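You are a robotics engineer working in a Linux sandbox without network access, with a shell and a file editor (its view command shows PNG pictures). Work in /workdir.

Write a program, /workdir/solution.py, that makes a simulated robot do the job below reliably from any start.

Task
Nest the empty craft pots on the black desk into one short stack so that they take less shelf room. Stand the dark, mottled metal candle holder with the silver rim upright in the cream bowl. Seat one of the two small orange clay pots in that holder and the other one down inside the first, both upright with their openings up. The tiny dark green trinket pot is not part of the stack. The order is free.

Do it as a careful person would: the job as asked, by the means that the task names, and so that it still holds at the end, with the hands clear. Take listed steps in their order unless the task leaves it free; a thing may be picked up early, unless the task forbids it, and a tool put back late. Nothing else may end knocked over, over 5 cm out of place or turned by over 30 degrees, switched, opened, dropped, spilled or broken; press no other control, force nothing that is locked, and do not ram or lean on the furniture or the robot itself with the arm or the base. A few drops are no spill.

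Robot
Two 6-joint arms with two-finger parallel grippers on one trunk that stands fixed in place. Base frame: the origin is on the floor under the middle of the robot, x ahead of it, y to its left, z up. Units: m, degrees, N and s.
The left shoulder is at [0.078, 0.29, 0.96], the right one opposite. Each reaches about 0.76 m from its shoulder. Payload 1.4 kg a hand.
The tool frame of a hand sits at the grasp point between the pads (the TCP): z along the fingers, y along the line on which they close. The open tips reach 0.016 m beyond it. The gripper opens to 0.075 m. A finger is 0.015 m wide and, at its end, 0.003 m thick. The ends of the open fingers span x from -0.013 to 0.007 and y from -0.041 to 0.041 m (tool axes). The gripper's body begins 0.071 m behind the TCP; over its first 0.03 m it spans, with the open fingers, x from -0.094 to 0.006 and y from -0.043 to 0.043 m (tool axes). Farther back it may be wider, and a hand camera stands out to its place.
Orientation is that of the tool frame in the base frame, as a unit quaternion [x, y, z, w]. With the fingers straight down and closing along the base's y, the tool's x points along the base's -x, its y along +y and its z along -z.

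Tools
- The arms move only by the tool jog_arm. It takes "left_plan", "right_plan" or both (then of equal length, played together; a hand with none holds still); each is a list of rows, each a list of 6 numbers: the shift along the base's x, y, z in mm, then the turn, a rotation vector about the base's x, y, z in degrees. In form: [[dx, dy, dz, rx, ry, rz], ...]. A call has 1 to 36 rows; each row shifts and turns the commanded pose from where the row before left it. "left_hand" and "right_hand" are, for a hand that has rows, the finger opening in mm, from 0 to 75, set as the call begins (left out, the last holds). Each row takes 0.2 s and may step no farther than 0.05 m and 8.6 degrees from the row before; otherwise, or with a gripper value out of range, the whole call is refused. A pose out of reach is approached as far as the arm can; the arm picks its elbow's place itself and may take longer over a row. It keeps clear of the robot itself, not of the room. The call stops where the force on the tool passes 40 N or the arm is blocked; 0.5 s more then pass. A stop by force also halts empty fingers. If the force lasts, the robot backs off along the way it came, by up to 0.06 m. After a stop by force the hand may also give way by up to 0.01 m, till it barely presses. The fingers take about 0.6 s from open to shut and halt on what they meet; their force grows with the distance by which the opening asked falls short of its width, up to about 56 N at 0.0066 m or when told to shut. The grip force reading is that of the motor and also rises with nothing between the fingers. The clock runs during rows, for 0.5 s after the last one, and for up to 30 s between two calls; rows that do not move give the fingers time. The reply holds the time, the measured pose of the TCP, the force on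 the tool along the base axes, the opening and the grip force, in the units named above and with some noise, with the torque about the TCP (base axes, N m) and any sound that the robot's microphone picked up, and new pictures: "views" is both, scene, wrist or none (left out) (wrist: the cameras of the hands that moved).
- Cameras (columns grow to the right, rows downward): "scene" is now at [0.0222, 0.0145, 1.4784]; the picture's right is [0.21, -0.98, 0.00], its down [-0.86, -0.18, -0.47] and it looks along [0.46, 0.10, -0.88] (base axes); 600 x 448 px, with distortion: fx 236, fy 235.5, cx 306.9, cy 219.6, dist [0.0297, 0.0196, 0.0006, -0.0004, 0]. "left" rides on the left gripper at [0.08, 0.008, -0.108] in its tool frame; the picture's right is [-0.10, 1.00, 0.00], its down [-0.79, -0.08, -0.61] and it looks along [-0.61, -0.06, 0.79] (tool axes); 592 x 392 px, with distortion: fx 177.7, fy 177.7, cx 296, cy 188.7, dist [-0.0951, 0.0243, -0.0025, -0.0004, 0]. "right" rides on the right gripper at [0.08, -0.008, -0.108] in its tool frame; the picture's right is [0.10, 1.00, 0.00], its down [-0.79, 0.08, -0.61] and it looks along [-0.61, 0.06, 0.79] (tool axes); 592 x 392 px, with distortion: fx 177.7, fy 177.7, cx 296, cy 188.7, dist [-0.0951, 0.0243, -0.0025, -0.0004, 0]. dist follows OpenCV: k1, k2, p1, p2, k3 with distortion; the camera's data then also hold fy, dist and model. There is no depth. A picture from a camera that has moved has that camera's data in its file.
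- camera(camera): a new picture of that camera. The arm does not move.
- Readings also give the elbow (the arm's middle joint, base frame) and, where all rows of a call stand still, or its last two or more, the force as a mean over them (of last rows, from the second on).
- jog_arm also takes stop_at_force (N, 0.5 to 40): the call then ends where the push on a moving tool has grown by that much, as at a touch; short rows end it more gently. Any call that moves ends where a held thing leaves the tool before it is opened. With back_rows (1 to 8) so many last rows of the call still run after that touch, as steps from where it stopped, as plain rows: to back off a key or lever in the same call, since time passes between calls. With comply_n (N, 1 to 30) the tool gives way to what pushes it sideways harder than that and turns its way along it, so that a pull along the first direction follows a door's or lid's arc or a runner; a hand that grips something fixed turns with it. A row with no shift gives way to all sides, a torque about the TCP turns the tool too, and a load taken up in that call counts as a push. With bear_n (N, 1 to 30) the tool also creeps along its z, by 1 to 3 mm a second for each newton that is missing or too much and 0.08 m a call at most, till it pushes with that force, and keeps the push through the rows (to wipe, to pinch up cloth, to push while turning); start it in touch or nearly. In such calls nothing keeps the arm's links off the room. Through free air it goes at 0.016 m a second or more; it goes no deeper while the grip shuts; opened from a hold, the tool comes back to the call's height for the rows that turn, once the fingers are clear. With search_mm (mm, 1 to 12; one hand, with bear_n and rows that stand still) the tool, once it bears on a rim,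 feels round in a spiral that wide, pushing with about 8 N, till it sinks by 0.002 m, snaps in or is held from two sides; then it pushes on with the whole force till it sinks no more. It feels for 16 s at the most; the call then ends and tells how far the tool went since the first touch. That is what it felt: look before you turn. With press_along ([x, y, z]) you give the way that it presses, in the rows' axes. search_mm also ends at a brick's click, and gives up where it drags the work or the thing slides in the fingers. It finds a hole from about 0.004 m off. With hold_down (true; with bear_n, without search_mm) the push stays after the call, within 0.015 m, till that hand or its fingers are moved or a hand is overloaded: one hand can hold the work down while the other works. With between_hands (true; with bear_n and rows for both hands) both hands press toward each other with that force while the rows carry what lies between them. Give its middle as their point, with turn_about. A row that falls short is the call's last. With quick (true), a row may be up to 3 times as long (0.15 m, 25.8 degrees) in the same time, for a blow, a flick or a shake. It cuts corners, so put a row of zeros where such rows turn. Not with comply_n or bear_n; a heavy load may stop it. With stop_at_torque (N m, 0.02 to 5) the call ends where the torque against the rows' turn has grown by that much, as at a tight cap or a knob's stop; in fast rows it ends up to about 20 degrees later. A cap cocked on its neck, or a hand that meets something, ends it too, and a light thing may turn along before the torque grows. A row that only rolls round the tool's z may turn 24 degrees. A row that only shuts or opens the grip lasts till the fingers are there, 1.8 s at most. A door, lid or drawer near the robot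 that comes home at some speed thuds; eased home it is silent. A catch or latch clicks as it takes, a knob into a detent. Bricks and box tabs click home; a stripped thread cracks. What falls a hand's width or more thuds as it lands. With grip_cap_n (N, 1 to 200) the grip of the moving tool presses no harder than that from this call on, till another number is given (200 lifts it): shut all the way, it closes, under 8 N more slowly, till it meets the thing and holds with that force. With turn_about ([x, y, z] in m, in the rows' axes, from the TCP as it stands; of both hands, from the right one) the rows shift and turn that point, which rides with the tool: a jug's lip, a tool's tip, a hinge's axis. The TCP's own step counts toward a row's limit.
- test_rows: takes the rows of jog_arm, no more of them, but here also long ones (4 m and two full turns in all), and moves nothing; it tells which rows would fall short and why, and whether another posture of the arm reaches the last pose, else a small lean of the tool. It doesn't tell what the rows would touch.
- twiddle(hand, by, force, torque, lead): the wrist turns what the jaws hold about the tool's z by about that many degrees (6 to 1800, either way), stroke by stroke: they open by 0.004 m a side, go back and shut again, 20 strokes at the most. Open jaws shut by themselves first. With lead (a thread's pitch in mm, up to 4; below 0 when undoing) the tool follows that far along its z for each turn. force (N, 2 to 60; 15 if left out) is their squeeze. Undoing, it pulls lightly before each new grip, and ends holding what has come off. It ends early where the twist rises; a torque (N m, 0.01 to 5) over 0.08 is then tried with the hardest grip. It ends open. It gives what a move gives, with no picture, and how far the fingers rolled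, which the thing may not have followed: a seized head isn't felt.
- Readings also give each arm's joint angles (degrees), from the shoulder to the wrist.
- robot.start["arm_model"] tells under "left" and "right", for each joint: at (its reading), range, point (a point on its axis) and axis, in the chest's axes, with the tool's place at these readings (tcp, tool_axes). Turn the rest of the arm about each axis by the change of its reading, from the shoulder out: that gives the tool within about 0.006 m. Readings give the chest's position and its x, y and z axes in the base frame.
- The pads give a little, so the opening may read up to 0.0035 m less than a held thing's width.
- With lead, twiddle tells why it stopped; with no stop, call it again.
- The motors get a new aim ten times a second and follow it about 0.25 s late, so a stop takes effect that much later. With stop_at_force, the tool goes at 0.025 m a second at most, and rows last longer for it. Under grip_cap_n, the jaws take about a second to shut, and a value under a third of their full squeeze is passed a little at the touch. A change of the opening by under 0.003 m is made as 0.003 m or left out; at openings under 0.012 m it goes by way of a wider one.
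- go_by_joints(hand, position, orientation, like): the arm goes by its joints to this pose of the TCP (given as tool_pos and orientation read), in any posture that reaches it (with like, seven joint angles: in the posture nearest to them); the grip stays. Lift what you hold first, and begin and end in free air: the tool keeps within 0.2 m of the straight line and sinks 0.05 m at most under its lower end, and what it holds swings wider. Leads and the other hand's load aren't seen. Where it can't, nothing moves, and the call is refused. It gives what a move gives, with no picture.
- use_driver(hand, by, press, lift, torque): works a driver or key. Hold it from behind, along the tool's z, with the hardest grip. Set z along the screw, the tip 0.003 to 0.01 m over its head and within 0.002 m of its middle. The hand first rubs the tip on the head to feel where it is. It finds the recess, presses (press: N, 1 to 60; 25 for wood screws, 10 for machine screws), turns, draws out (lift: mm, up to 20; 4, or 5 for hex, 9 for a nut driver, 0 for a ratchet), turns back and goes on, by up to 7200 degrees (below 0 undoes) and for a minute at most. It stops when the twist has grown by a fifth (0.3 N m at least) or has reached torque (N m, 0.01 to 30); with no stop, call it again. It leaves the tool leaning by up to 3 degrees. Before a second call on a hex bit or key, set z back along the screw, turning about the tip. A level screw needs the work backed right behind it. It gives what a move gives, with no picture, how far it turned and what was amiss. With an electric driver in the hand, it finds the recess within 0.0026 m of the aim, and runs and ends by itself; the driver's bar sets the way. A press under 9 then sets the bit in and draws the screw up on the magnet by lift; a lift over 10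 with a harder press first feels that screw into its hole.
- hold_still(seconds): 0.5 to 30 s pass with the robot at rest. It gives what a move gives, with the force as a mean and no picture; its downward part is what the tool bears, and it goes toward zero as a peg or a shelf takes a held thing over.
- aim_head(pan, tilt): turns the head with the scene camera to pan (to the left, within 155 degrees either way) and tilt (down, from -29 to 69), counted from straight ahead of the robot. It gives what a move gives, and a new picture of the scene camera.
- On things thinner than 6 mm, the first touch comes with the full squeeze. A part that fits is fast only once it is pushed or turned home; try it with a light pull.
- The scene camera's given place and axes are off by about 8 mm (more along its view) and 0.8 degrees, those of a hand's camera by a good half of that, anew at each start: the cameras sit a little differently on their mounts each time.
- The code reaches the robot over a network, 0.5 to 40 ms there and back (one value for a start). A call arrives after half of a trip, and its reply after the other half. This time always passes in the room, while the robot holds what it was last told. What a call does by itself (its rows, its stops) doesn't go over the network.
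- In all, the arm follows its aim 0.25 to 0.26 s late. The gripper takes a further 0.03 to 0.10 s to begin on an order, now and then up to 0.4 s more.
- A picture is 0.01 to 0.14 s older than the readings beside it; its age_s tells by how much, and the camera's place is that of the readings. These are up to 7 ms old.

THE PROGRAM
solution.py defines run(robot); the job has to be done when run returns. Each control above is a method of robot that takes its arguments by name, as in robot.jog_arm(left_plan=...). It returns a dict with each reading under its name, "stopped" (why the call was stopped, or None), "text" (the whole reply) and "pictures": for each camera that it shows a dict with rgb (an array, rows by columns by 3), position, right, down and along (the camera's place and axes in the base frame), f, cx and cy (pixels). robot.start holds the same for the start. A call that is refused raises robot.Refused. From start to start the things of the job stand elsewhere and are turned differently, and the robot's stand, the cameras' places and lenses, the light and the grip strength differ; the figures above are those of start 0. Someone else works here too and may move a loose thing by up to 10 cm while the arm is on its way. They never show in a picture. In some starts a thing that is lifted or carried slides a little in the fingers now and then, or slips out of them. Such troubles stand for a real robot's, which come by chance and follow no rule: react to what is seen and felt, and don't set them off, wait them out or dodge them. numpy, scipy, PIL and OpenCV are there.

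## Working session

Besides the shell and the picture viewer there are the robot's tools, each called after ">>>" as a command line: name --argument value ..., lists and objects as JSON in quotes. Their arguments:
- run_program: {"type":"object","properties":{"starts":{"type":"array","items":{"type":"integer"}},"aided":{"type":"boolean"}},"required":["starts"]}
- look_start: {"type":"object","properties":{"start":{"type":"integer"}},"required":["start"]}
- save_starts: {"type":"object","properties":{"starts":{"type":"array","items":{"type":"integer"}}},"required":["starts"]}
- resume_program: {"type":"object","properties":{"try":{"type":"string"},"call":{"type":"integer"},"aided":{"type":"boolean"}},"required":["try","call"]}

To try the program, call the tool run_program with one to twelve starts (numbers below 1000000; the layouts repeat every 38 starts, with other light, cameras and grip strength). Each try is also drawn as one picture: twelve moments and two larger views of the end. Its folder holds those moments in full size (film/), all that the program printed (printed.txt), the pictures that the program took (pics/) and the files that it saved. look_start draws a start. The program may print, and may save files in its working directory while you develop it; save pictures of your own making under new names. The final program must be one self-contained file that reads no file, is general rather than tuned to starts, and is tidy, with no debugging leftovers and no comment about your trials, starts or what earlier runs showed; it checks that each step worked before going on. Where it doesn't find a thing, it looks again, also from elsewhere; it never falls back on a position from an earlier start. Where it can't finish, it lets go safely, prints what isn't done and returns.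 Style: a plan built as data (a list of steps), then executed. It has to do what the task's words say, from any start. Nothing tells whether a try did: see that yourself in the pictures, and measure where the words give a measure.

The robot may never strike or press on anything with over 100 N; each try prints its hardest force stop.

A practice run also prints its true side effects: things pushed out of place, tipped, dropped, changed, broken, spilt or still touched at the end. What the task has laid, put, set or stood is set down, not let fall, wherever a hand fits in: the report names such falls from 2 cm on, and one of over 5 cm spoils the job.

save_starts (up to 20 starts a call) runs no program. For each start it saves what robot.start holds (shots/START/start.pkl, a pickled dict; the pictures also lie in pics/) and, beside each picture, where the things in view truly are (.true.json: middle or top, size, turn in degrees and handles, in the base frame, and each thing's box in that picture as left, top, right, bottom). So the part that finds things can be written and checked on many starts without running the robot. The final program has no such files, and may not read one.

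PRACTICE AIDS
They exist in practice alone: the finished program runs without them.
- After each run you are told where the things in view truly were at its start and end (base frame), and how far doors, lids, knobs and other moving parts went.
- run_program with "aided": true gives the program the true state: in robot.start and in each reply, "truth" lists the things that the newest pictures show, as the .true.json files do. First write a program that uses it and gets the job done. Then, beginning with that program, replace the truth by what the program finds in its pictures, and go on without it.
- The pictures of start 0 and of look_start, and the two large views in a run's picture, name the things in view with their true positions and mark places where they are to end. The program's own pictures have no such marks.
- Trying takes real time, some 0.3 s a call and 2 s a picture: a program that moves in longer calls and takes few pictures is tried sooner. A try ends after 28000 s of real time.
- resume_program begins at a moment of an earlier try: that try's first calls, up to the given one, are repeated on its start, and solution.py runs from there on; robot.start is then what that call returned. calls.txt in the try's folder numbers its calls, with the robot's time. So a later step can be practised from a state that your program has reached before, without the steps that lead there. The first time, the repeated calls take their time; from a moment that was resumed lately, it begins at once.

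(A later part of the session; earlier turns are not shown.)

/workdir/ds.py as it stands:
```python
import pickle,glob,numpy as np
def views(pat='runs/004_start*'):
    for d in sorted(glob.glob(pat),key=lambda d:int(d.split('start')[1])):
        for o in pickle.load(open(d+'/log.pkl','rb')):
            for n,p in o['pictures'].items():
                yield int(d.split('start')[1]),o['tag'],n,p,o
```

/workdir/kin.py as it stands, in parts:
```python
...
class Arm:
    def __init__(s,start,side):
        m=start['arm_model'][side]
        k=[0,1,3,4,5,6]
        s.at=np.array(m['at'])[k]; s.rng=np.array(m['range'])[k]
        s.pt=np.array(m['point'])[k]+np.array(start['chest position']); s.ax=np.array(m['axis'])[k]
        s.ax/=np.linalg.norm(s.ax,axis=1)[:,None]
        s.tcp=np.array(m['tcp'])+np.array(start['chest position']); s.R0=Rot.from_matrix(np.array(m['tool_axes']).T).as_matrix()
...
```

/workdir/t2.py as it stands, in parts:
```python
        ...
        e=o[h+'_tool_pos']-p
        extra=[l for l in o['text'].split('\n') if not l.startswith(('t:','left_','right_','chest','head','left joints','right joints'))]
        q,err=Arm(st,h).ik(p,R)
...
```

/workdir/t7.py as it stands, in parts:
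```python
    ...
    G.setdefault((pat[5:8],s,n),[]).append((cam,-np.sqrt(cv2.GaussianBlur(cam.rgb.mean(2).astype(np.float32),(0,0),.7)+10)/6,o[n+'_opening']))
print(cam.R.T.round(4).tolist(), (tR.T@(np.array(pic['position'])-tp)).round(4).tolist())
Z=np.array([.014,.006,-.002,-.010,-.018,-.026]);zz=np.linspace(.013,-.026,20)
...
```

View /workdir/v/a.png

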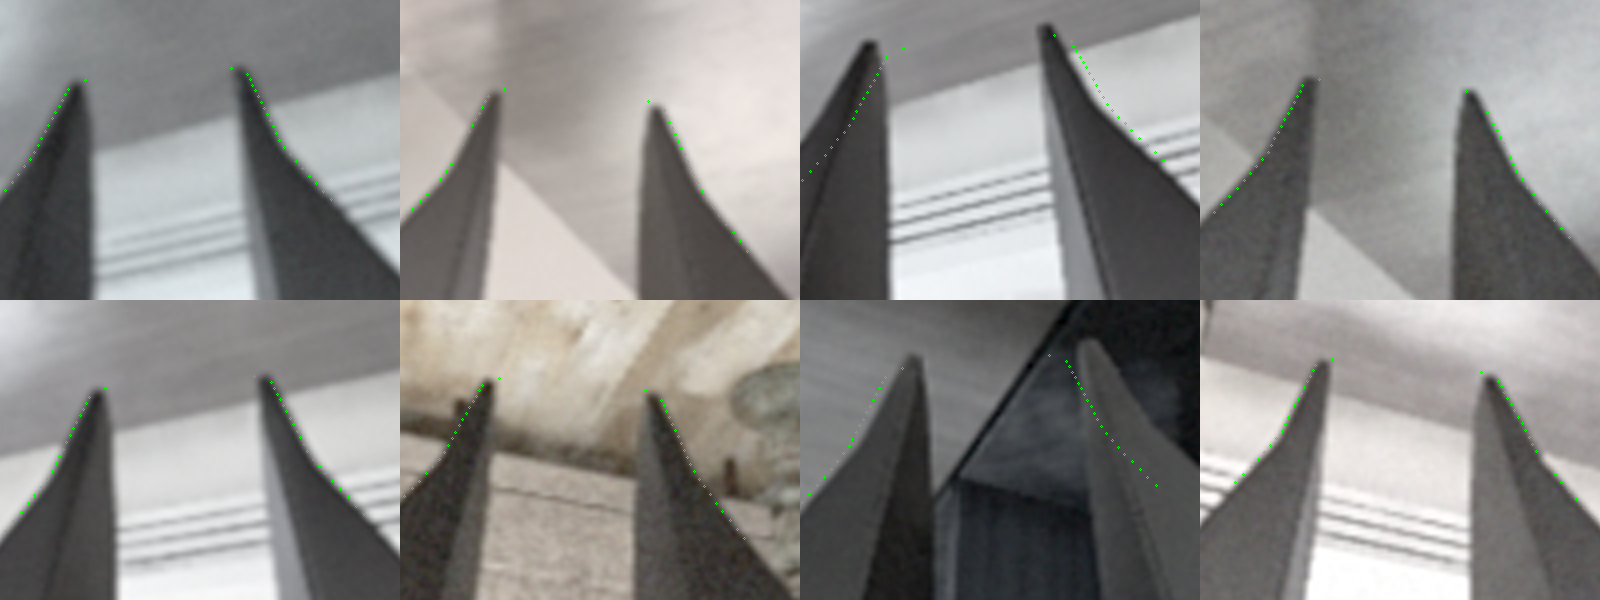

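```bash
cd /workdir; mkdir -p src; cat > src/a_vision.py <<'E'
"""Nest two clay pots in the candle holder and stand the holder in the bowl.

The head camera maps the desk.  The hands' cameras then fit the things'
outlines, which gives both where a thing is and how far the hand truly is from
its reading.  The job is a list of steps; each one is checked by eye, and the
list is made anew from a fresh map whenever a step fails.
"""
from dataclasses import dataclass, field, replace

import cv2
import numpy as np
from scipy.spatial.transform import Rotation

DESK = 0.74
UP = np.array([0.0, 0.0, 1.0])


# ---------------------------------------------------------------- geometry

def unit(v):
    return v / max(np.linalg.norm(v), 1e-9)


def turn(rotvec):
    return Rotation.from_rotvec(rotvec).as_matrix()


def rotvec(matrix):
    return Rotation.from_matrix(matrix).as_rotvec()


def swing(a, b):
    """The shortest turn, as a rotation vector, that takes direction a to b."""
    normal = np.cross(a, b)
    size = np.linalg.norm(normal)
    return np.arctan2(size, a @ b) * (normal / size if size > 1e-9 else np.array([1.0, 0, 0]))


def angle(a, b):
    return np.degrees(np.linalg.norm(swing(a, b)))


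def heading(degrees):
    return np.array([np.cos(np.radians(degrees)), np.sin(np.radians(degrees)), 0.0])


def apart(a, b):
    return np.hypot(a[0] - b[0], a[1] - b[1])


def grid(*axes):
    return np.stack(np.meshgrid(*axes, indexing="ij"), -1).reshape(-1, len(axes))


def ring(radius, height, count=36):
    t = np.linspace(0, 2 * np.pi, count, endpoint=False)
    return np.c_[radius * np.cos(t), radius * np.sin(t), np.full(count, height)]


def attitude(yaw, tilt, roll=0.0):
    """Tool axes with the fingers leaning from straight down toward heading yaw."""
    return Rotation.from_euler("ZYZ", [yaw, 180 - tilt, roll], degrees=True).as_matrix()


# ------------------------------------------------------------------ things

@dataclass(frozen=True)
class Shape:
    """A round thing; its outline is given by rings (radius, height over the foot)."""
    radius: float
    height: float
    foot: float
    seat: float
    cue: str
    solids: tuple
    mouth: tuple = None


POT = Shape(0.027, 0.047, 0.017, 0.014, "red",
            (((0.0267, 0.046), (0.0265, 0.036)), ((0.0233, 0.036), (0.017, 0.0))))
HOLDER = Shape(0.042, 0.062, 0.042, 0.004, "dark",
               (((0.0417, 0.0616), (0.0415, 0.0)),), (0.0386, 0.062))
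BOWL = Shape(0.064, 0.043, 0.046, 0.005, "light", (), (0.0642, 0.042))
TRINKET = Shape(0.026, 0.052, 0.026, 0.0, "dark",
                (((0.014, 0.0), (0.024, 0.012), (0.026, 0.022), (0.019, 0.035), (0.006, 0.046)),))


@dataclass(eq=False)
class Thing:
    name: str
    shape: Shape
    pos: np.ndarray
    axis: np.ndarray = field(default_factory=UP.copy)
    on: "Thing" = None

    def points(self, local):
        return np.asarray(local) @ turn(swing(UP, self.axis)).T + self.pos

    def at(self, height):
        return self.pos + height * self.axis

    @property
    def top(self):
        return self.at(self.shape.height)

    @property
    def root(self):
        return self.on.root if self.on else self

    def hides(self, points, eye):
        """Which of the points this thing's wall or floor hides from the eye."""
        shape = self.shape
        rays = points[:, None] + np.linspace(0.004, 1, 120)[:, None] * (eye - points)[:, None] - self.pos
        height = rays @ self.axis
        across = np.linalg.norm(rays - height[..., None] * self.axis, axis=2)
        level = (height > 0) & (height < shape.height + 0.002)
        inside = across < shape.foot + (shape.radius - shape.foot) * np.minimum(1, 1.3 * height / shape.height)
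        from_outside = (level & ~inside).any(1) | (height[:, 0] < 0)
        return (level & inside).any(1) & from_outside


# ------------------------------------------------------------------ vision

class View:
    """A picture, its camera, and the cues in which the things stand out."""

    def __init__(self, picture):
        self.rgb = np.asarray(picture["rgb"], np.float32)
        self.pos = np.array(picture["position"], float)
        axes = np.array([picture["right"], picture["down"], picture["along"]], float).T
        self.rot = Rotation.from_matrix(axes).as_matrix()
        self.lens = np.array([[picture["f"], 0, picture["cx"]],
                              [0, picture.get("fy", picture["f"]), picture["cy"]], [0, 0, 1]], float)
        self.dist = np.array(picture.get("dist", np.zeros(5)), float)
        soft = cv2.GaussianBlur(self.rgb, (0, 0), 0.7)
        light = np.sqrt(soft.mean(2) + 10) / 4.5
        redness = (soft[..., 0] - soft[..., 1]) / (soft[..., 0] + soft[..., 1] + 20)
        self.cues = {"light": light, "dark": -light, "red": 3 * np.clip(redness, 0.03, 0.3)}
        self.free = np.zeros(light.shape, np.float32)
        self.free[4:-4, 4:-4] = 1

    def pixels(self, points):
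        local = (np.asarray(points) - self.pos) @ self.rot
        depth = np.maximum(local[..., 2], 0.25 * np.linalg.norm(local, axis=-1))
        x, y = local[..., 0] / depth, local[..., 1] / depth
        k1, k2, p1, p2, k3 = self.dist
        r = x * x + y * y
        gain = 1 + r * (k1 + r * (k2 + r * k3))
        bent = np.stack([x * gain + 2 * p1 * x * y + p2 * (r + 2 * x * x),
                         y * gain + p1 * (r + 2 * y * y) + 2 * p2 * x * y], -1)
        return bent * self.lens.diagonal()[:2] + self.lens[:2, 2]

    def ray(self, pixel):
        flat = cv2.undistortPointsIter(np.array([[pixel]], float), self.lens, self.dist, None, None, (3, 40, 1e-6))
        return unit(self.rot @ np.append(flat.ravel(), 1))

    def on_level(self, pixel, z):
        ray = self.ray(pixel)
        return self.pos + ray * (z - self.pos[2]) / min(ray[2], -0.05)

    @staticmethod
    def sample(image, pixels):
        pixels = np.atleast_2d(pixels).astype(np.float32)
        flat = pixels.reshape(len(pixels), -1, 2)
        values = cv2.remap(image, flat[..., 0], flat[..., 1], cv2.INTER_LINEAR)
        return values.reshape(pixels.shape[:-1] + image.shape[2:])

    def cover(self, points):
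        """Leave out of all fits what lies behind these points' hull."""
        cv2.fillConvexPoly(self.free, cv2.convexHull(self.pixels(points).astype(np.int32)), 0)

    def hull(self, thing, rings):
        local = np.vstack([ring(*r) for r in rings])
        pixels = self.pixels(thing.points(local)).astype(np.float32)
        order = cv2.convexHull(pixels, returnPoints=False).ravel()
        return local[order], pixels[order]

    def outline(self, thing, others=(), count=48):
        """Visible points of the outline in the thing's frame, their outward normals
        in the picture, and the share of the outline that they make up."""
        shape = thing.shape
        loops = [self.hull(thing, rings) for rings in shape.solids]
        alike = [self.hull(o, rings)[1] for o in others if o.shape is shape for rings in shape.solids]
        solids = [pixels for _, pixels in loops]
        if shape.mouth:
            loops.append(self.hull(thing, [shape.mouth]))
        points, normals, total = [], [], 0
        for index, (local, pixels) in enumerate(loops):
            steps = np.roll(pixels, -1, 0) - pixels
            lengths = np.linalg.norm(steps, axis=1) + 1e-9
            ends = np.cumsum(lengths)
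            along = (np.arange(count) + 0.5) / count * ends[-1]
            side = np.searchsorted(ends, along)
            part = (1 - (ends[side] - along) / lengths[side])[:, None]
            spots = local[side] + part * (np.roll(local, -1, 0) - local)[side]
            seen = (pixels[side] + part * steps[side]).tolist()

            def clear_of(polygon, margin):
                return np.array([cv2.pointPolygonTest(polygon, p, True) < -margin for p in seen])

            keep = np.ones(count, bool)
            if index < len(solids):
                for polygon in solids[:index] + solids[index + 1:]:
                    keep &= clear_of(polygon, 0.7)
                if shape.mouth:
                    keep &= spots[:, 2] < shape.mouth[1] - 0.004
            total += keep.sum()
            for polygon in alike:
                keep &= clear_of(polygon, 2.0)
            points.append(spots[keep])
            normals.append((steps[side][:, ::-1] * [1, -1] / lengths[side, None])[keep])
        points, normals = np.vstack(points), np.vstack(normals)
        if len(points):
            world = thing.points(points)
            keep = self.sample(self.free, self.pixels(world)) > 0.99
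            for other in others:
                keep &= ~other.hides(world, self.pos)
            points, normals = points[keep], normals[keep]
        return points, normals, len(points) / max(total, 1)

    def edges(self, cue, pixels, normals, reach):
        """The nearest strong edge along each normal, and how clear it is (0 to 1)."""
        offsets = np.arange(-reach - 1, reach + 1.01, 0.5)
        values = self.sample(self.cues[cue], pixels[:, None] + offsets[:, None] * normals[:, None])
        falls, offsets = values[:, :-4] - values[:, 4:], offsets[2:-2]
        best = np.argmax(falls * np.exp(-0.5 * (offsets / reach) ** 2), 1)
        inner = np.clip(best, 1, len(offsets) - 2)
        a, b, c = (falls[np.arange(len(pixels)), inner + k] for k in (-1, 0, 1))
        shift = offsets[inner] + 0.5 * np.clip(0.5 * (a - c) / np.minimum(a - 2 * b + c, -1e-6), -1, 1)
        return pixels + shift[:, None] * normals, np.clip(b / 0.18, 0, 1) * (best == inner)

    def contrast(self, cue, pixels, normals, width=1.5):
        """For each outline (a row of pixels), how well the cue falls off across it."""
        image = self.cues[cue]
        fall = self.sample(image, pixels - width * normals) - self.sample(image, pixels + width * normals)
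        return (np.tanh(fall / 0.15) * self.sample(self.free, pixels)).mean(-1)


@dataclass
class Match:
    """Points of a thing's outline and the picture's edges that go with them."""
    points: np.ndarray
    normals: np.ndarray
    edges: np.ndarray
    weights: np.ndarray
    share: float

    @classmethod
    def of(cls, view, thing, others, reach):
        points, normals, share = view.outline(thing, others)
        if len(points) < 8:
            return None
        pixels = view.pixels(thing.points(points))
        return cls(points, normals, *view.edges(thing.shape.cue, pixels, normals, reach), share)

    def misses(self, view, world):
        return ((view.pixels(world) - self.edges) * self.normals).sum(1)

    def quality(self, view, thing):
        return float(np.mean(self.weights * (np.abs(self.misses(view, thing.points(self.points))) < 1.2)))

    def slopes(self, view, thing):
        world = thing.points(self.points)
        misses = self.misses(view, world)
        slopes = np.array([self.misses(view, world + 1e-5 * e) - misses for e in np.eye(3)]).T / 1e-5
        return world, misses, slopes


def nudge(thing, step):
    """Shift a thing and turn it about its middle."""
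    middle = thing.at(thing.shape.height / 2) + step[:3]
    thing.axis = turn(step[3:]) @ thing.axis
    thing.pos = middle - thing.axis * thing.shape.height / 2


def deviation(thing, guess):
    half = thing.shape.height / 2
    return np.r_[thing.at(half) - guess.at(half), swing(guess.axis, thing.axis)]


def snap(view, guess, others, shift, lean, reaches=(5, 3, 2, 2)):
    """Fit one thing to the edges near its guessed outline; gives it, its match and quality."""
    thing = replace(guess)
    stiffness = 1 / np.r_[np.broadcast_to(shift, 3), np.full(3, np.radians(lean))] ** 2
    for reach in reaches:
        match = Match.of(view, thing, others, reach)
        if match is None:
            return thing, None, 0.0
        for _ in range(2):
            world, misses, slopes = match.slopes(view, thing)
            jacobian = np.c_[slopes, np.cross(world - thing.at(thing.shape.height / 2), slopes)]
            weighted = jacobian.T * (match.weights / (1 + (misses / (0.35 * reach)) ** 2))
            nudge(thing, -np.linalg.solve(weighted @ jacobian + np.diag(stiffness),
                                          weighted @ misses + stiffness * deviation(thing, guess)))
    return thing, match, match.quality(view, thing)


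def spot(view, guess, others, span, lean=4.0):
    """Look for a thing within span pixels of its guessed place, nearer or farther too."""
    points, normals, share = view.outline(guess, others, 28)
    if share < 0.2:
        return guess, None, 0.0
    middle = guess.at(guess.shape.height / 2)
    centre, pixels = view.pixels(middle), view.pixels(guess.points(points))
    shifts = grid(*[np.arange(-span, span + 1, 2.0)] * 2)
    scales = np.exp(np.linspace(-1, 1, 5) * min(0.18, 0.04 + span / 200))
    scores = np.array([view.contrast(guess.shape.cue, centre + (pixels - centre) * k + shifts[:, None], normals)
                       for k in scales]) - 0.08 * (shifts ** 2).sum(1) / span ** 2
    k, s = np.unravel_index(scores.argmax(), scores.shape)
    moved = view.pos + view.ray(centre + shifts[s]) * np.linalg.norm(middle - view.pos) / scales[k]
    return snap(view, replace(guess, pos=guess.pos + moved - middle), others, 0.02, lean)
E
cat > t8.py <<'E'
exec(open('src/a_vision.py').read())
from ds import *;from mont import mont;import time
def scan(view,shape,z=DESK):
    best=[]
    for x,y in grid(np.arange(.3,.95,.1),np.arange(-.45,.6,.1)):
        t=Thing('',shape,np.array([x,y,z]));P,N,sh=view.outline(t,(),28)
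        if sh<.9:continue
        D=np.c_[grid(*[np.arange(-.05,.05,.005)]*2),np.zeros(400)]
        sc=view.contrast(shape.cue,view.pixels(t.points(P)+D[:,None]),N,1.2);i=sc.argmax();best.append((sc[i],t.pos+D[i]))
    best.sort(key=lambda b:-b[0]);out=[]
    for s,p in best:
        if all(apart(p,q)>shape.radius*1.5 for _,q in out):out.append((s,p))
    return out[:4]
K={'small clay pot':POT,'votive holder':HOLDER,'sorting bowl':BOWL,'trinket pot':TRINKET}
for s,tag,n,pic,o in views():
    if tag!='scene':continue
    v=View(pic);t0=time.time();line=''
    for name,sh in K.items():
        T=[t['centre'] for t in o['truth'] if t['name']==name];line+=' | '+name.split()[0]
        for sc,p in scan(v,sh)[:4 if sh is POT else 3]:
            d=min([apart(p,t) for t in T]+[9]);line+=' %.2f%s'%(sc,'*%d'%(d*1000) if d<.04 else '')
    print(s,line,round(time.time()-t0,1))
E
python3 t8.py; python3 - <<'E'
from ds import *
import numpy as np
last={}
for s,tag,n,pic,o in views():
    cur={(t['name'],tuple(t['centre'])) for t in o['truth']}
    if tag=='scene':last[s]=cur
    elif s in last:
        for c in cur-last[s]:
            if c[0] in('small clay pot','votive holder','sorting bowl'):print(s,tag,n,o['t'],c,o[n+'_tool_pos']);last[s].add(c)
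E
```

```text
0  | small 1.00*18 0.99*16 0.27 0.27 | votive 0.94*25 0.61 0.56 | sorting 0.99*22 0.66 0.51 | trinket 0.95 0.90*14 0.86 1.0
2  | small 1.00*8 0.99*9 0.29 0.27 | votive 0.94*13 0.57 0.54 | sorting 0.90*11 0.57 0.55 | trinket 0.95 0.88 0.86 0.9
3  | small 1.00*22 1.00*21 0.25 0.21 | votive 0.95*21 0.60 0.59 | sorting 1.00*24 0.67 0.53 | trinket 1.00 0.97 0.88 0.8
5  | small 1.00*13 0.98*9 0.21 0.19 | votive 0.94*4 0.57 0.57 | sorting 0.99*7 0.58 0.47 | trinket 0.99*10 0.94 0.89 1.5
6  | small 0.99*6 0.99*10 0.21 0.09 | votive 0.99*9 0.52 0.46 | sorting 1.00*7 0.45 0.42 | trinket 0.94 0.78 0.77 1.0
8  | small 1.00*6 0.99*6 0.24 0.24 | votive 0.99*12 0.53 0.53 | sorting 0.99*8 0.54 0.48 | trinket 0.92 0.90 0.84 0.8
10  | small 1.00*8 0.99*10 0.14 0.12 | votive 0.93*3 0.64 0.60 | sorting 0.96*11 0.61 0.49 | trinket 0.91 0.90 0.89 0.8
13  | small 0.99*16 0.99*14 0.19 0.17 | votive 0.99*15 0.62 0.60 | sorting 0.99*14 0.68 0.48 | trinket 0.95 0.92*21 0.88 1.0
19  | small 1.00*13 1.00*18 0.22 0.21 | votive 0.94*25 0.68 0.63 | sorting 0.99*21 0.61 0.49 | trinket 0.94*16 0.93 0.91 1.2
23  | small 1.00*8 0.99*14 0.16 0.15 | votive 0.89*11 0.51 0.46 | sorting 1.00*12 0.44 0.43 | trinket 0.82 0.82 0.79 0.8
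30  | small 0.99*20 0.99*18 0.28 0.24 | votive 0.92*18 0.60 0.51 | sorting 1.00*20 0.46 0.43 | trinket 0.92 0.76 0.74 0.8
33  | small 1.00*6 0.99*1 0.23 0.22 | votive 0.99*6 0.57 0.56 | sorting 1.00*8 0.54 0.52 | trinket 0.91 0.87 0.83 0.8
0 holder_mid right 31.6 ('votive holder', (0.631, -0.009, 0.771)) [0.6564, -0.0619, 0.8861]
0 holder_near right 33.0 ('votive holder', (0.621, 0.005, 0.771)) [0.6655, -0.0574, 0.8503]
6 pot_far left 18.1 ('sorting bowl', (0.561, 0.145, 0.762)) [0.268, 0.1219, 0.9508]
8 pot_near left 23.2 ('small clay pot', (0.39, 0.149, 0.763)) [0.3993, 0.0518, 0.8368]
```

```bash
cd /workdir; cat > src/b_hand.py <<'E'


# -------------------------------------------------------------------- hands

TIP = 0.016
FINGER_Z = (-0.060, -0.026, -0.018, -0.010, -0.002, 0.006, 0.014)
FINGER_THICK = (0.027, 0.0134, 0.0099, 0.0071, 0.0058, 0.0043, 0.0029)
HAND_DOUBT = np.r_[0.012, 0.012, 0.006, np.radians([3, 3, 3])]
STILL = [0.0] * 6


class Setback(Exception):
    """A step did not go as planned."""


def finger(sign, opening, margin=0.0):
    """Corners of one finger, a wedge that flares away from the camera (tool frame)."""
    corners = []
    for z, thick, back in ((TIP + margin, 0.003, 0.009), (-0.010, 0.007, 0.022), (-0.066, 0.029, 0.088)):
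        corners += [[x, sign * (opening / 2 + y), z] for x in (0.007, -back) for y in (-margin, thick + margin)]
    return np.array(corners)


class Hand:
    """One arm.  Its poses are true ones in the map: the reading plus the error seen by its camera."""

    def __init__(self, robot, side):
        self.robot, self.side = robot, side
        self.sign = 1 if side == "left" else -1
        self.reply = robot.start
        points = np.array(robot.start["arm_model"][side]["point"]) + robot.start["chest position"]
        self.base = np.r_[points[0][:2], points[1][2]]
        self.shift, self.twist, self.mount = np.zeros(3), np.eye(3), np.zeros(3)
        self.doubt = np.diag(HAND_DOUBT ** 2)
        self.goal = self.seen_from = self.reading()
        self.load = self.grip = None

    def reading(self):
        return (np.array(self.reply[f"{self.side}_tool_pos"], float),
                Rotation.from_quat(self.reply[f"{self.side}_orientation"]).as_matrix())

    @property
    def pos(self):
        return self.reading()[0] + self.shift

    @property
    def rot(self):
        return self.reading()[1] @ self.twist

    @property
    def opening(self):
        return self.reply[f"{self.side}_opening"]

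    def bearing(self, point):
        return np.degrees(np.arctan2(point[1] - self.base[1], point[0] - self.base[0]))

    def reaches(self, pos, rot, spare=0.008):
        """Whether the arm gets to this pose with some room left in every joint."""
        pos, rot = pos - self.shift, rot @ self.twist.T
        wrist = pos - rot @ [0.0446, 0, 0.1663]
        out = heading(self.bearing(wrist))
        pitch = np.arctan2(rot[2, 2], rot[:, 2] @ out)
        pitch -= 2 * np.pi * (pitch > np.pi / 2)
        ahead = apart(wrist, self.base) - 0.074 * np.cos(pitch) - 0.020
        above = wrist[2] - 0.074 * np.sin(pitch) - self.base[2]
        upper, lower, stretch = 0.264, 0.2522, np.hypot(ahead, above)
        if ahead < 0.05 or not 0.16 < stretch < upper + lower - spare:
            return False
        bend = np.arccos((stretch ** 2 - upper ** 2 - lower ** 2) / (2 * upper * lower))
        rise = np.arctan2(above, ahead) + np.arctan2(lower * np.sin(bend), upper + lower * np.cos(bend))
        wrist_pitch = np.degrees(rise - bend - pitch) - 13.8
        rolled = angle(rot[:, 0], np.sin(pitch) * out - np.cos(pitch) * UP)
        return abs(wrist_pitch) < 85 - 400 * spare and rolled < 114 and abs(rot[:, 2] @ np.cross(UP, out)) < 0.9

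    # -- moving

    def jog(self, rows, **options):
        if "opening" in options:
            options[f"{self.side}_hand"] = float(np.clip(options.pop("opening") * 1000, 0, 75))
        self.reply = self.robot.jog_arm(**{f"{self.side}_plan": rows}, **options)
        if self.reply["stopped"] or "out of reach" in self.reply["text"]:
            self.goal = self.reading()
        if self.reply["stopped"]:
            raise Setback(f"the {self.side} arm stopped: {self.reply['stopped']}")

    def go(self, pos, rot, pace=0.025, **options):
        """Swing round the shoulder to a pose, by at most pace metres a row."""
        ends = (self.goal, (pos - self.shift, rot @ self.twist.T))
        polar = np.array([[apart(p, self.base), self.bearing(p), p[2]] for p, _ in ends])
        first, last = (turn(-UP * np.radians(b)) @ r for (_, r), b in zip(ends, polar[:, 1]))
        spin = rotvec(last @ first.T)
        slewed = np.radians(abs(polar[1, 1] - polar[0, 1]))
        way = np.hypot(np.linalg.norm((polar[1] - polar[0])[::2]), slewed * polar[:, 0].max())
        count = int(max(way, 0.25 * (np.linalg.norm(spin) + slewed)) / pace) + 1
        shares = np.linspace(0, 1, count + 1)
        if count > 3:
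            shares = np.r_[0, 0.3, np.arange(1, count), count - 0.3, count] / count
        poses = []
        for share in shares:
            radius, bearing, z = polar[0] + share * (polar[1] - polar[0])
            poses.append((np.r_[(self.base + radius * heading(bearing))[:2], z],
                          turn(UP * np.radians(bearing)) @ turn(share * spin) @ first))
        rows = [self.row(a, b) for a, b in zip(poses, poses[1:])] + [STILL]
        self.goal = ends[1]
        for start in range(0, len(rows), 36):
            self.jog(rows[start:start + 36], **options)

    @staticmethod
    def row(a, b):
        return np.r_[(b[0] - a[0]) * 1000, np.degrees(rotvec(b[1] @ a[1].T))].tolist()

    def settle(self, within, tries=5, axes=(1, 1, 1)):
        """Make up for friction and sag until the reading is within so much of the goal."""
        for _ in range(tries):
            row = np.array(self.row(self.reading(), self.goal)) * np.r_[axes, 1, 1, 1]
            miss = np.linalg.norm(row[:3]) / 1000
            if miss < within:
                return True
            row *= min(0.9, 0.012 / miss, 3 / max(np.linalg.norm(row[3:]), 0.1))
            self.jog([row.tolist(), STILL])
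        return np.linalg.norm((self.reading()[0] - self.goal[0]) * axes) < within

    def reach(self, pos, rot, within, pace=0.025, **options):
        self.go(pos, rot, pace, **options)
        return self.settle(within)

    def set_fingers(self, opening, **options):
        self.jog([STILL] * 4, opening=opening, **options)

    # -- seeing

    def picture(self):
        """A fresh picture, with the camera's place given in the tool frame."""
        self.reply = self.robot.jog_arm(**{f"{self.side}_plan": [STILL]}, views="wrist")
        view = View(self.reply["pictures"][self.side])
        pos, rot = self.reading()
        view.pos, view.rot = (view.pos - pos) @ rot + self.mount, rot.T @ view.rot
        return view

    def calibrate(self):
        """Find where the camera sits from the fingers' outer edges, open and nearly shut."""
        z = np.linspace(0.013, -0.026, 16)
        shots = []
        for opening in (0.015, 0.075):
            self.set_fingers(opening)
            view = self.picture()
            view.pos -= self.mount
            for sign in (1, -1):
                y = self.opening / 2 + np.interp(z, FINGER_Z, FINGER_THICK)
                points = np.c_[np.full(len(z), 0.006), sign * y, z]
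                steps = np.gradient(view.pixels(points), axis=0)
                normals = sign * steps[:, ::-1] * [1, -1] / np.linalg.norm(steps, axis=1)[:, None]
                tip = [[0.006, sign * (self.opening / 2 + 0.002), TIP]] * 3
                shots.append((view, np.vstack([points, tip]), np.vstack([normals, [[0, -1]] * 3])))
        best = np.zeros(3)
        for step, count in ((0.001, 11), (0.00025, 6)):
            offsets = best + step * grid(*[np.arange(-count, count + 1)] * 3)
            falls = []
            for view, points, normals in shots:
                pixels = view.pixels(points - offsets[:, None])
                inner, outer = (view.sample(view.cues["dark"], pixels + k * normals) for k in (-0.9, 0.9))
                falls.append(np.tanh((inner - outer) / 0.5).mean(1))
            index = np.argmax(np.mean(falls, 0) - 150 * (offsets ** 2).sum(1))
            best = offsets[index]
        self.mount = best
        return min(fall[index] for fall in falls)

    def look(self, things, target=None, span=24):
        """Fit the things in sight and the hand's own error together; gives the things seen."""
        view = self.picture()
        for sign in (1, -1):
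            corners = finger(sign, self.opening, 0.002)
            view.cover(corners[:8])
            view.cover(corners[4:])
        view.cover(grid([0.008, -0.094], [-0.045, 0.045], [-0.060, -0.10]))
        eye = view.pos, view.rot
        carried = [t for t in things if self.load and t.root is self.load]
        if carried:
            self.check_load(view, carried)

        def follow():
            view.pos, view.rot = self.pos + self.rot @ eye[0], self.rot @ eye[1]
            self.carry(things)

        follow()
        fits = {}
        for thing in sorted(things, key=lambda t: t.pos[2]):
            offset = thing.pos - view.pos
            if thing in carried or thing.shape is TRINKET or unit(offset) @ view.rot[:, 2] < 0.45:
                continue
            if thing.on and thing.root in fits:
                moved = fits[thing.root][0].pos - thing.root.pos
                fit = spot(view, replace(thing, pos=thing.pos + moved),
                           [fits[t][0] if t in fits else replace(t, pos=t.pos + moved * (t.root is thing.root))
                            for t in things if t is not thing], 10)
            else:
                fit = spot(view, thing, [t for t in things if t is not thing], span)
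            wanted = target is not None and thing.root is target.root
            if fit[2] > 0.5 and fit[1].share > (0.2 if wanted else 0.6):
                fits[thing] = fit
        seen = self.adjust(view, follow, things, {t: fit[1] for t, fit in fits.items()}, target)
        self.last_view = view
        return seen

    def adjust(self, view, follow, things, matches, target):
        """Least squares over the hand's error and the places of the matched things."""
        pos, rot = self.reading()
        travel = np.linalg.norm(pos - self.seen_from[0]) + 0.3 * np.linalg.norm(rotvec(rot @ self.seen_from[1].T))
        doubt = self.doubt + np.diag((HAND_DOUBT * min(0.8, 0.1 + 2.5 * travel)) ** 2)
        shift, twist = self.shift, self.twist
        guesses = {t: replace(t) for t in matches}
        wanted = [t for t in matches if target is not None and t.root is target.root]
        while True:
            self.shift, self.twist = shift, twist
            for thing, guess in guesses.items():
                thing.pos, thing.axis = guess.pos, guess.axis
            follow()
            if not matches:
                return {}
            size = 6 + 6 * len(matches)
            prior = np.zeros((size, size))
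            prior[:6, :6] = np.linalg.inv(doubt)
            for k, thing in enumerate(matches, 1):
                loose = 0.015 if thing in wanted else 0.005
                sigma = [loose, loose] + ([0.003] + [0.05] * 3 if thing.on else [0.0005] + [0.005] * 3)
                prior[6 * k:6 * k + 6, 6 * k:6 * k + 6] = np.diag(1 / np.square(sigma))
            for round_, tolerance in enumerate((50, 20, 3, 1.5, 1, 1, 1)):
                normal = prior.copy()
                pull = prior @ np.concatenate([self.shift - shift, rotvec(self.twist @ twist.T)]
                                              + [deviation(t, guesses[t]) for t in matches])
                for k, thing in enumerate(matches, 1):
                    if round_ in (3, 5):
                        matches[thing] = Match.of(view, thing, [t for t in things if t is not thing], 2) \
                            or matches[thing]
                    world, misses, slopes = matches[thing].slopes(view, thing)
                    jacobian = np.zeros((len(misses), size))
                    jacobian[:, :6] = -np.c_[slopes, np.cross(world - self.pos, slopes) @ rot]
                    jacobian[:, 6 * k:6 * k + 6] = np.c_[
                        slopes, np.cross(world - thing.at(thing.shape.height / 2), slopes)]
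                    weighted = jacobian.T * (0.4 * matches[thing].weights / (1 + (misses / tolerance) ** 2))
                    normal += weighted @ jacobian
                    pull += weighted @ misses
                step = -np.linalg.solve(normal, pull)
                self.shift, self.twist = self.shift + step[:3], turn(step[3:6]) @ self.twist
                for k, thing in enumerate(matches, 1):
                    nudge(thing, step[6 * k:6 * k + 6])
                follow()
            quality = {t: match.quality(view, t) for t, match in matches.items()}
            flaws = {t: 0.45 - quality[t] if t in wanted
                     else max(0.5 - quality[t], 20 * (apart(t.pos, guesses[t].pos) - 0.012)) for t in matches}
            worst = max(flaws, key=flaws.get)
            if flaws[worst] <= 0:
                self.doubt = np.linalg.inv(normal)[:6, :6]
                self.seen_from = pos, rot
                return quality
            del matches[worst]

    # -- carrying

    def take_load(self, thing, things):
        self.load, thing.on = thing, None
        self.grip = {t: replace(t, pos=(t.pos - self.pos) @ self.rot, axis=t.axis @ self.rot)
                     for t in things if t.root is thing}

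    def carry(self, things):
        for thing in things:
            if self.load and thing in self.grip:
                thing.pos = self.pos + self.rot @ self.grip[thing].pos
                thing.axis = self.rot @ self.grip[thing].axis

    def check_load(self, view, carried):
        """See how the load sits in the fingers now (the view is in the tool frame)."""
        before = self.grip[self.load]
        riders = [self.grip[t] for t in carried if t is not self.load]
        tries = [snap(view, before, riders, 0.004, 5)]
        if tries[0][2] < 0.75:
            tries.append(spot(view, before, riders, 12, 10))
        now, _, quality = max(tries, key=lambda fit: fit[2])
        self.load_quality = quality
        if quality > 0.45:
            rotation = turn(swing(before.axis, now.axis))
            for rider in riders:
                rider.pos, rider.axis = now.pos + rotation @ (rider.pos - before.pos), rotation @ rider.axis
            self.grip[self.load] = now
E
cat > src/c_exp.py <<'E'


def scan(view, shape, z=DESK):
    best = []
    offsets = np.c_[grid(*[np.arange(-0.05, 0.05, 0.005)] * 2), np.zeros(400)]
    for x, y in grid(np.arange(0.3, 0.95, 0.1), np.arange(-0.45, 0.6, 0.1)):
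        thing = Thing("", shape, np.array([x, y, z]))
        points, normals, share = view.outline(thing, (), 28)
        if share > 0.9:
            scores = view.contrast(shape.cue, view.pixels(thing.points(points) + offsets[:, None]), normals, 1.2)
            best.append((scores.max(), thing.pos + offsets[scores.argmax()]))
    found = []
    for score, pos in sorted(best, key=lambda b: -b[0]):
        if all(apart(pos, other) > 1.5 * shape.radius for _, other in found):
            found.append((score, pos))
    return found


def park(hand, **o):
    hand.go(np.array([0.27, 0.47 * hand.sign, 1.02]), attitude(25 * hand.sign, 25), 0.03, **o)


def tilt_for(hand, pos, z=(0.78, 0.89)):
    for tilt in range(0, 66, 2):
        if all(hand.reaches(np.r_[pos[:2], h], attitude(hand.bearing(pos), tilt), 0.015) for h in z):
            return tilt
    return 66


def pick(hand, things, thing, tilt, side=0, opening=0.075):
    def grasp():
        if thing.shape is POT:
            rot = attitude(hand.bearing(thing.pos), tilt)
            return thing.at(0.042) - rot @ [-0.001, 0, 0.006], rot
        yaw = hand.bearing(thing.pos) + side * np.degrees(0.0405 / apart(thing.pos, hand.base))
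        rot = attitude(yaw, tilt)
        return thing.at(0.052) - rot @ [-0.001, -side * 0.0405, 0.005], rot
    for lift, within in ((0.10, 0.01), (0.045, 0.002), (0.0, 0.0015)):
        pos, rot = grasp()
        hand.reach(pos + UP * lift, rot, within, opening=opening, pace=0.025 if lift else 0.01)
        hand.look(things, thing, 28 if lift > 0.05 else 12)
    hand.reach(*grasp(), 0.0015)
    hand.set_fingers(0, grip_cap_n=40)
    hand.set_fingers(0)
    print("grip", hand.opening, hand.reply[f"{hand.side}_finger_force"])
    hand.take_load(thing, things)
    pos, rot = hand.pos, hand.rot
    hand.reach(pos + UP * 0.085, rot, 0.006, pace=0.012)
    hand.look(things)


def place(hand, things, base, where=None, opening=None):
    thing = hand.load
    def pose(lift):
        foot = base.at(base.shape.seat) if base else where
        grip = hand.grip[thing]
        rot = turn(swing(hand.rot @ grip.axis, UP)) @ hand.rot
        for _ in range(2):
            pos = foot + UP * lift - rot @ grip.pos
            rot = turn(UP * np.radians(hand.bearing(pos) + 90 - np.degrees(np.arctan2(rot[1, 1], rot[0, 1])))) @ rot
        return foot + UP * lift - rot @ grip.pos, rot
    depth = base.shape.height - base.shape.seat if base else 0.0
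    hand.reach(*pose(max(depth + 0.03, thing.pos[2] - (base.pos[2] if base else DESK))), 0.006, pace=0.02)
    hand.look(things, base, 28)
    hand.reach(*pose(depth + 0.012), 0.002, pace=0.012)
    hand.look(things, base, 12)
    hand.reach(*pose(depth + 0.008), 0.0015, pace=0.012)
    hand.reach(*pose(0.012), 0.002, pace=0.008)
    hand.look(things, base, 8)
    hand.go(*pose(-0.003), pace=0.006)
    for _ in range(2):
        hand.carry(things)
        print("down: foot z", thing.pos[2].round(4), hand.reply[f"{hand.side}_ft_force"])
        hand.go(hand.goal[0] + hand.shift - UP * 0.004, hand.goal[1] @ hand.twist)
    hand.carry(things)
    print("down: foot z", thing.pos[2].round(4), hand.reply[f"{hand.side}_ft_force"])
    hand.look(things, base, 8)
    hand.set_fingers(hand.opening + 0.008)
    hand.load, thing.on = None, base
    hand.look(things, thing, 8)
    hand.reach(hand.pos + UP * 0.07, hand.rot, 0.008, pace=0.012)
    hand.look(things, thing, 12)


def run(robot):
    hands = {s: Hand(robot, s) for s in ("left", "right")}
    for hand in hands.values():
        hand.go(np.array([0.36, 0.32 * hand.sign, 1.0]), attitude(0, 40))
        print("calibrate", hand.calibrate(), hand.mount)
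        park(hand)
    view = View(robot.aim_head(pan=0, tilt=52)["pictures"]["scene"])
    bowl = Thing("bowl", BOWL, scan(view, BOWL)[0][1])
    holder = Thing("holder", HOLDER, scan(view, HOLDER)[0][1])
    pots = [Thing(f"pot{i}", POT, p) for i, (_, p) in enumerate(scan(view, POT)[:2])]
    things = [bowl, holder] + pots
    print([(t.name, t.pos.round(3)) for t in things])
    def best(*ts):
        return min(hands.values(), key=lambda h: max(apart(t.pos, h.base) for t in ts))
    for pot, base in zip(pots, [holder, pots[0]]):
        hand = best(pot, holder)
        tilt = max(10, tilt_for(hand, pot.pos), tilt_for(hand, holder.pos))
        print("==", pot.name, hand.side, tilt)
        pick(hand, things, pot, tilt)
        place(hand, things, base)
        hand.go(hand.pos + UP * 0.04, hand.rot)
        park(hand)
    hand = best(bowl, holder)
    tilt = max(10, tilt_for(hand, bowl.pos), tilt_for(hand, holder.pos))
    print("== holder", hand.side, tilt)
    pick(hand, things, holder, tilt, 1, 0.015)
    place(hand, things, bowl)
    hand.go(hand.pos + UP * 0.04, hand.rot)
    park(hand)
E
cat > src/z_debug.py <<'E'


# ---- development hooks (not part of the final program)
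import pickle as _pickle
np.set_printoptions(precision=1, suppress=True, linewidth=200)
_run, _look, _looks, _log = run, Hand.look, [], []
_NAMES = {POT: "small clay pot", HOLDER: "votive holder", BOWL: "sorting bowl"}


class _Robot:
    def __init__(self, robot):
        self._r, self.start, self.Refused, self.n = robot, robot.start, robot.Refused, 0

    def __getattr__(self, name):
        def call(**k):
            reply = getattr(self._r, name)(**k)
            self.n += 1
            extra = [l for l in reply["text"].split("\n") if not l.startswith(("t:", "left_", "right_", "chest", "head", "left joints", "right joints", "truth"))]
            if extra or reply.get("stopped"):
                print(f"  !! call {self.n} t={reply.get('t')}", extra, reply.get("stopped"))
            _log.append((name, k, reply))
            return reply
        return call


def _debug_look(self, things, target=None, *a, **k):
    seen = _look(self, things, target, *a, **k)
    view = self.last_view
    im = cv2.resize((255 * (view.rgb / 255) ** 0.75).astype(np.uint8), None, fx=2, fy=2, interpolation=cv2.INTER_CUBIC)
    line = f"L{len(_looks):02d} c{self.robot.n} {self.side[0]} z={self.pos[2]:.3f} sh={self.shift * 1000} tw={np.degrees(rotvec(self.twist))}"
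    for t in things:
        held = self.load and t.root is self.load
        points = view.outline(t, [o for o in things if o is not t])[0]
        for u in view.pixels(t.points(points)) if len(points) else ():
            cv2.circle(im, tuple(int(round(c * 2 + 0.5)) for c in u), 1, (0, 255, 255) if held else (0, 255, 0) if t in seen else (255, 0, 0), -1)
        if held and t is self.load or target is not None and t.root is target.root:
            q = getattr(self, "load_quality", 0) if held else seen.get(t, 0)
            line += f" | {t.name}{'*' if held else ''} q{q:.2f} {(t.pos - [0, 0, DESK]) * 1000} {angle(t.axis, UP):.0f}d"
            T = [x for x in self.reply.get("truth", []) if x["name"] == _NAMES.get(t.shape)]
            if T:
                x = min(T, key=lambda x: np.linalg.norm(x["centre"] - t.at(t.shape.height / 2)))
                line += f" err{np.round((t.at(t.shape.height / 2) - x['centre']) * 1000).astype(int)} {x['tilt']}d"
    print(line + f" n{len(seen)}")
    cv2.putText(im, f"L{len(_looks):02d}", (360, 20), 0, 0.6, (255, 255, 0), 2)
    cv2.imwrite(f"look{len(_looks):02d}.jpg", im[:560, :, ::-1])
    _looks.append(1)
    return seen


Hand.look = _debug_look


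def run(robot):
    try:
        _run(_Robot(robot))
    finally:
        _pickle.dump((robot.start, _log), open("log.pkl", "wb"))
E
cat src/a_vision.py src/b_hand.py src/c_exp.py src/z_debug.py > solution.py; python3 - <<'E'
exec(open('solution.py').read())
import pickle,kin
class R:start=pickle.load(open('shots/0/start.pkl','rb'))
h=Hand(R,'left');a=kin.Arm(R.start,'left');rng=np.random.default_rng(0);bad=0;n=0
for i in range(300):
    p=np.r_[rng.uniform(.3,.8),rng.uniform(-.1,.4),rng.uniform(.78,.95)];y,t,r=h.bearing(p)+rng.uniform(-40,40),rng.uniform(0,60),rng.choice([0,90,-90])
    assert np.allclose(attitude(y,t,r),kin.pose(y,t,r))
    q,e=a.ik(p,attitude(y,t,r),[0,50,60,30,90,0]);ok=h.reaches(p,attitude(y,t,r),0.001);n+=ok
    if ok!=(e<1e-3):bad+=1;print(ok,e,q)
print(n,bad)
E
```

```text
False 2.4376663433430716e-06 [   1.1  -10.   143.6    0.6   62.3 -114.3]
False 5.747756155376527e-06 [-31.8   7.5 174.5 -53.7  54.6  65.5]
False 8.64631796886312e-05 [ 33.3  82.4  22.3  38.5 107.4 -68.2]
False 3.026497722080812e-05 [  12.1   55.9   77.6    8.2   65.8 -117.5]
False 6.681779900747453e-05 [  7.2  67.7  22.2  59.3 106.6  25.6]
False 2.7702352000249407e-05 [ 45.3  11.  163.4 -44.6 102.2 -80. ]
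False 3.477723365860821e-06 [  -2.     1.1  130.6   28.4   80.5 -114.5]
False 9.835691591121878e-05 [  15.3   17.6  167.6  -47.6   64.7 -115.1]
False 1.4898983579830572e-05 [  4.6   5.3 158.1 -20.   53.4 -38.8]
False 8.076998777911238e-05 [ 23.2  13.8 168.6 -54.6 123.7 -66.7]
False 0.00024062648835013808 [-11.6  79.1  13.8  34.3  72.5  77.2]
False 2.4826213310473078e-06 [  10.5   28.   161.1  -61.1   68.8 -105.8]
173 12
```

>>> run_program --starts '[30]' --aided true

```text
start 30: the program ran to its end; ended at 222 s after 150 calls; force stops 0; side effects: none; picture: runs/006_start30/film.png
truly, at the start (base frame, m): votive holder middle [0.412, -0.245, 0.771], turned 125.0 degrees; sorting bowl middle [0.525, -0.026, 0.762], turned -90.0 degrees; small clay pot middle [0.367, 0.015, 0.763], turned 9.0 degrees; small clay pot middle [0.667, 0.111, 0.763], turned 12.0 degrees
truly, at the end (base frame, m): votive holder middle [0.52, -0.024, 0.78], turned 147.0 degrees; sorting bowl middle [0.523, -0.026, 0.762], turned -89.0 degrees; small clay pot middle [0.53, -0.027, 0.802], turned -12.0 degrees; small clay pot middle [0.529, -0.024, 0.775], turned -12.0 degrees
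3] 7d | pot1 q0.86 [ 415.8 -242.5   38.2] 1d err[ 5 -7  8] 7d n2
L19 c102 r z=0.869 sh=[20.6 -4.5  1.8] tw=[-0.2 -0.1 -3.1] | holder q0.68 [ 423.4 -239.6   -0.1] 0d err[19 -4  0] 0d | pot0 q0.00 [ 421.  -240.3   17.4] 2d err[ 9 -5 14] 0d | pot1 q0.82 [ 419.4 -242.5   39.8] 2d err[10 -7  9] 7d n3
== holder right 22
L20 c106 r z=0.896 sh=[21.  -3.7  2.6] tw=[ 0.1 -0.5 -3.3] | holder q0.76 [ 423.7 -240.    -0.2] 0d err[20 -5  0] 0d | pot0 q0.88 [ 424.8 -237.2   17.4] 1d err[13 -2 14] 0d | pot1 q0.93 [ 418.9 -239.9   40. ] 2d err[ 9 -4 10] 7d n4
L21 c109 r z=0.841 sh=[20.9 -4.2  3.5] tw=[ 0.1 -0.5 -3.5] | holder q0.79 [ 425.1 -240.3   -0.2] 0d err[21 -5  0] 0d | pot0 q0.87 [ 423.8 -238.8   16.3] 2d err[12 -4 13] 0d | pot1 q0.80 [ 418.1 -239.6   38.6] 3d err[ 8 -4  8] 7d n4
L22 c116 r z=0.794 sh=[21.4 -4.5  3.3] tw=[-0.1 -0.7 -3.4] | holder q0.87 [ 426.6 -240.4   -0.1] 0d err[23 -5  0] 0d | pot0 q0.00 [ 423.8 -238.8   16.3] 2d err[11 -2 13] 0d | pot1 q0.80 [ 411.2 -238.1   38. ] 3d err[ 0 -1  7] 6d n2
grip 0.0022 51.6
L23 c126 r z=0.877 sh=[21.3 -4.5  3.1] tw=[ 0.  -0.4 -3.5] | holder* q0.93 [ 420.8 -238.7   83. ] 1d err[22 -4  2] 1d n1
L24 c128 r z=0.883 sh=[20.8 -4.8  0.5] tw=[ 0.1 -0.7 -3.5] | bowl q1.00 [543.8 -31.    0.1] 0d err[19 -5  0] 0d | holder* q0.82 [542.9 -33.   87.4] 2d err[21 -5 -1] 1d n1
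L25 c134 r z=0.847 sh=[20.8 -4.9 -0.2] tw=[-0.1 -0.5 -3.6] | bowl q0.97 [544.4 -30.9   0.2] 0d err[19 -5  0] 0d | holder* q0.78 [553.2 -30.5  48.4] 1d err[30 -5 -5] 2d n1
L26 c140 r z=0.818 sh=[20.6 -4.7  0.1] tw=[-0.  -0.5 -3.6] | bowl q1.00 [544.7 -31.5   0.2] 0d err[20 -6  0] 0d | holder* q0.69 [544.8 -30.   19.5] 1d err[30 -5 -4] 2d n1
down: foot z 0.7488 [-4.6, -3.0, 0.4]
down: foot z 0.7479 [-3.9, -2.8, 0.7]
down: foot z 0.7466 [-1.2, -0.7, 2.7]
L27 c144 r z=0.805 sh=[20.9 -4.7  0.5] tw=[ 0.3 -0.7 -3.4] | bowl q0.97 [543.3 -31.3   0.1] 0d err[19 -5  0] 0d | holder* q0.76 [551.8 -29.1   6.3] 1d err[31 -5 -6] 3d n1
L28 c146 r z=0.803 sh=[21.  -4.3  0.6] tw=[ 0.3 -0.7 -3.1] | bowl q1.00 [543.  -30.8   0.1] 0d err[19 -5  0] 0d | holder q0.00 [551.8 -29.1   6.3] 1d err[28 -4 -3] 2d | pot0 q0.00 [548.3 -28.4  22.7] 3d err[16 -4 10] 2d | pot1 q0.79 [535.6 -34.1  43.4] 4d err[ 4 -7  5] 4d n2
L29 c148 r z=0.865 sh=[21.4 -3.6 -0.5] tw=[ 0.3 -0.9 -2.9] | bowl q0.98 [542.7 -29.9   0.1] 0d err[20 -4  0] 0d | holder q0.55 [542.5 -33.8  10.3] 2d err[23 -9  1] 7d | pot0 q0.00 [548.3 -28.4  22.7] 3d err[18 -5 11] 7d | pot1 q0.90 [542.3 -34.1  43.3] 4d err[11 -8  5] 6d n3
```

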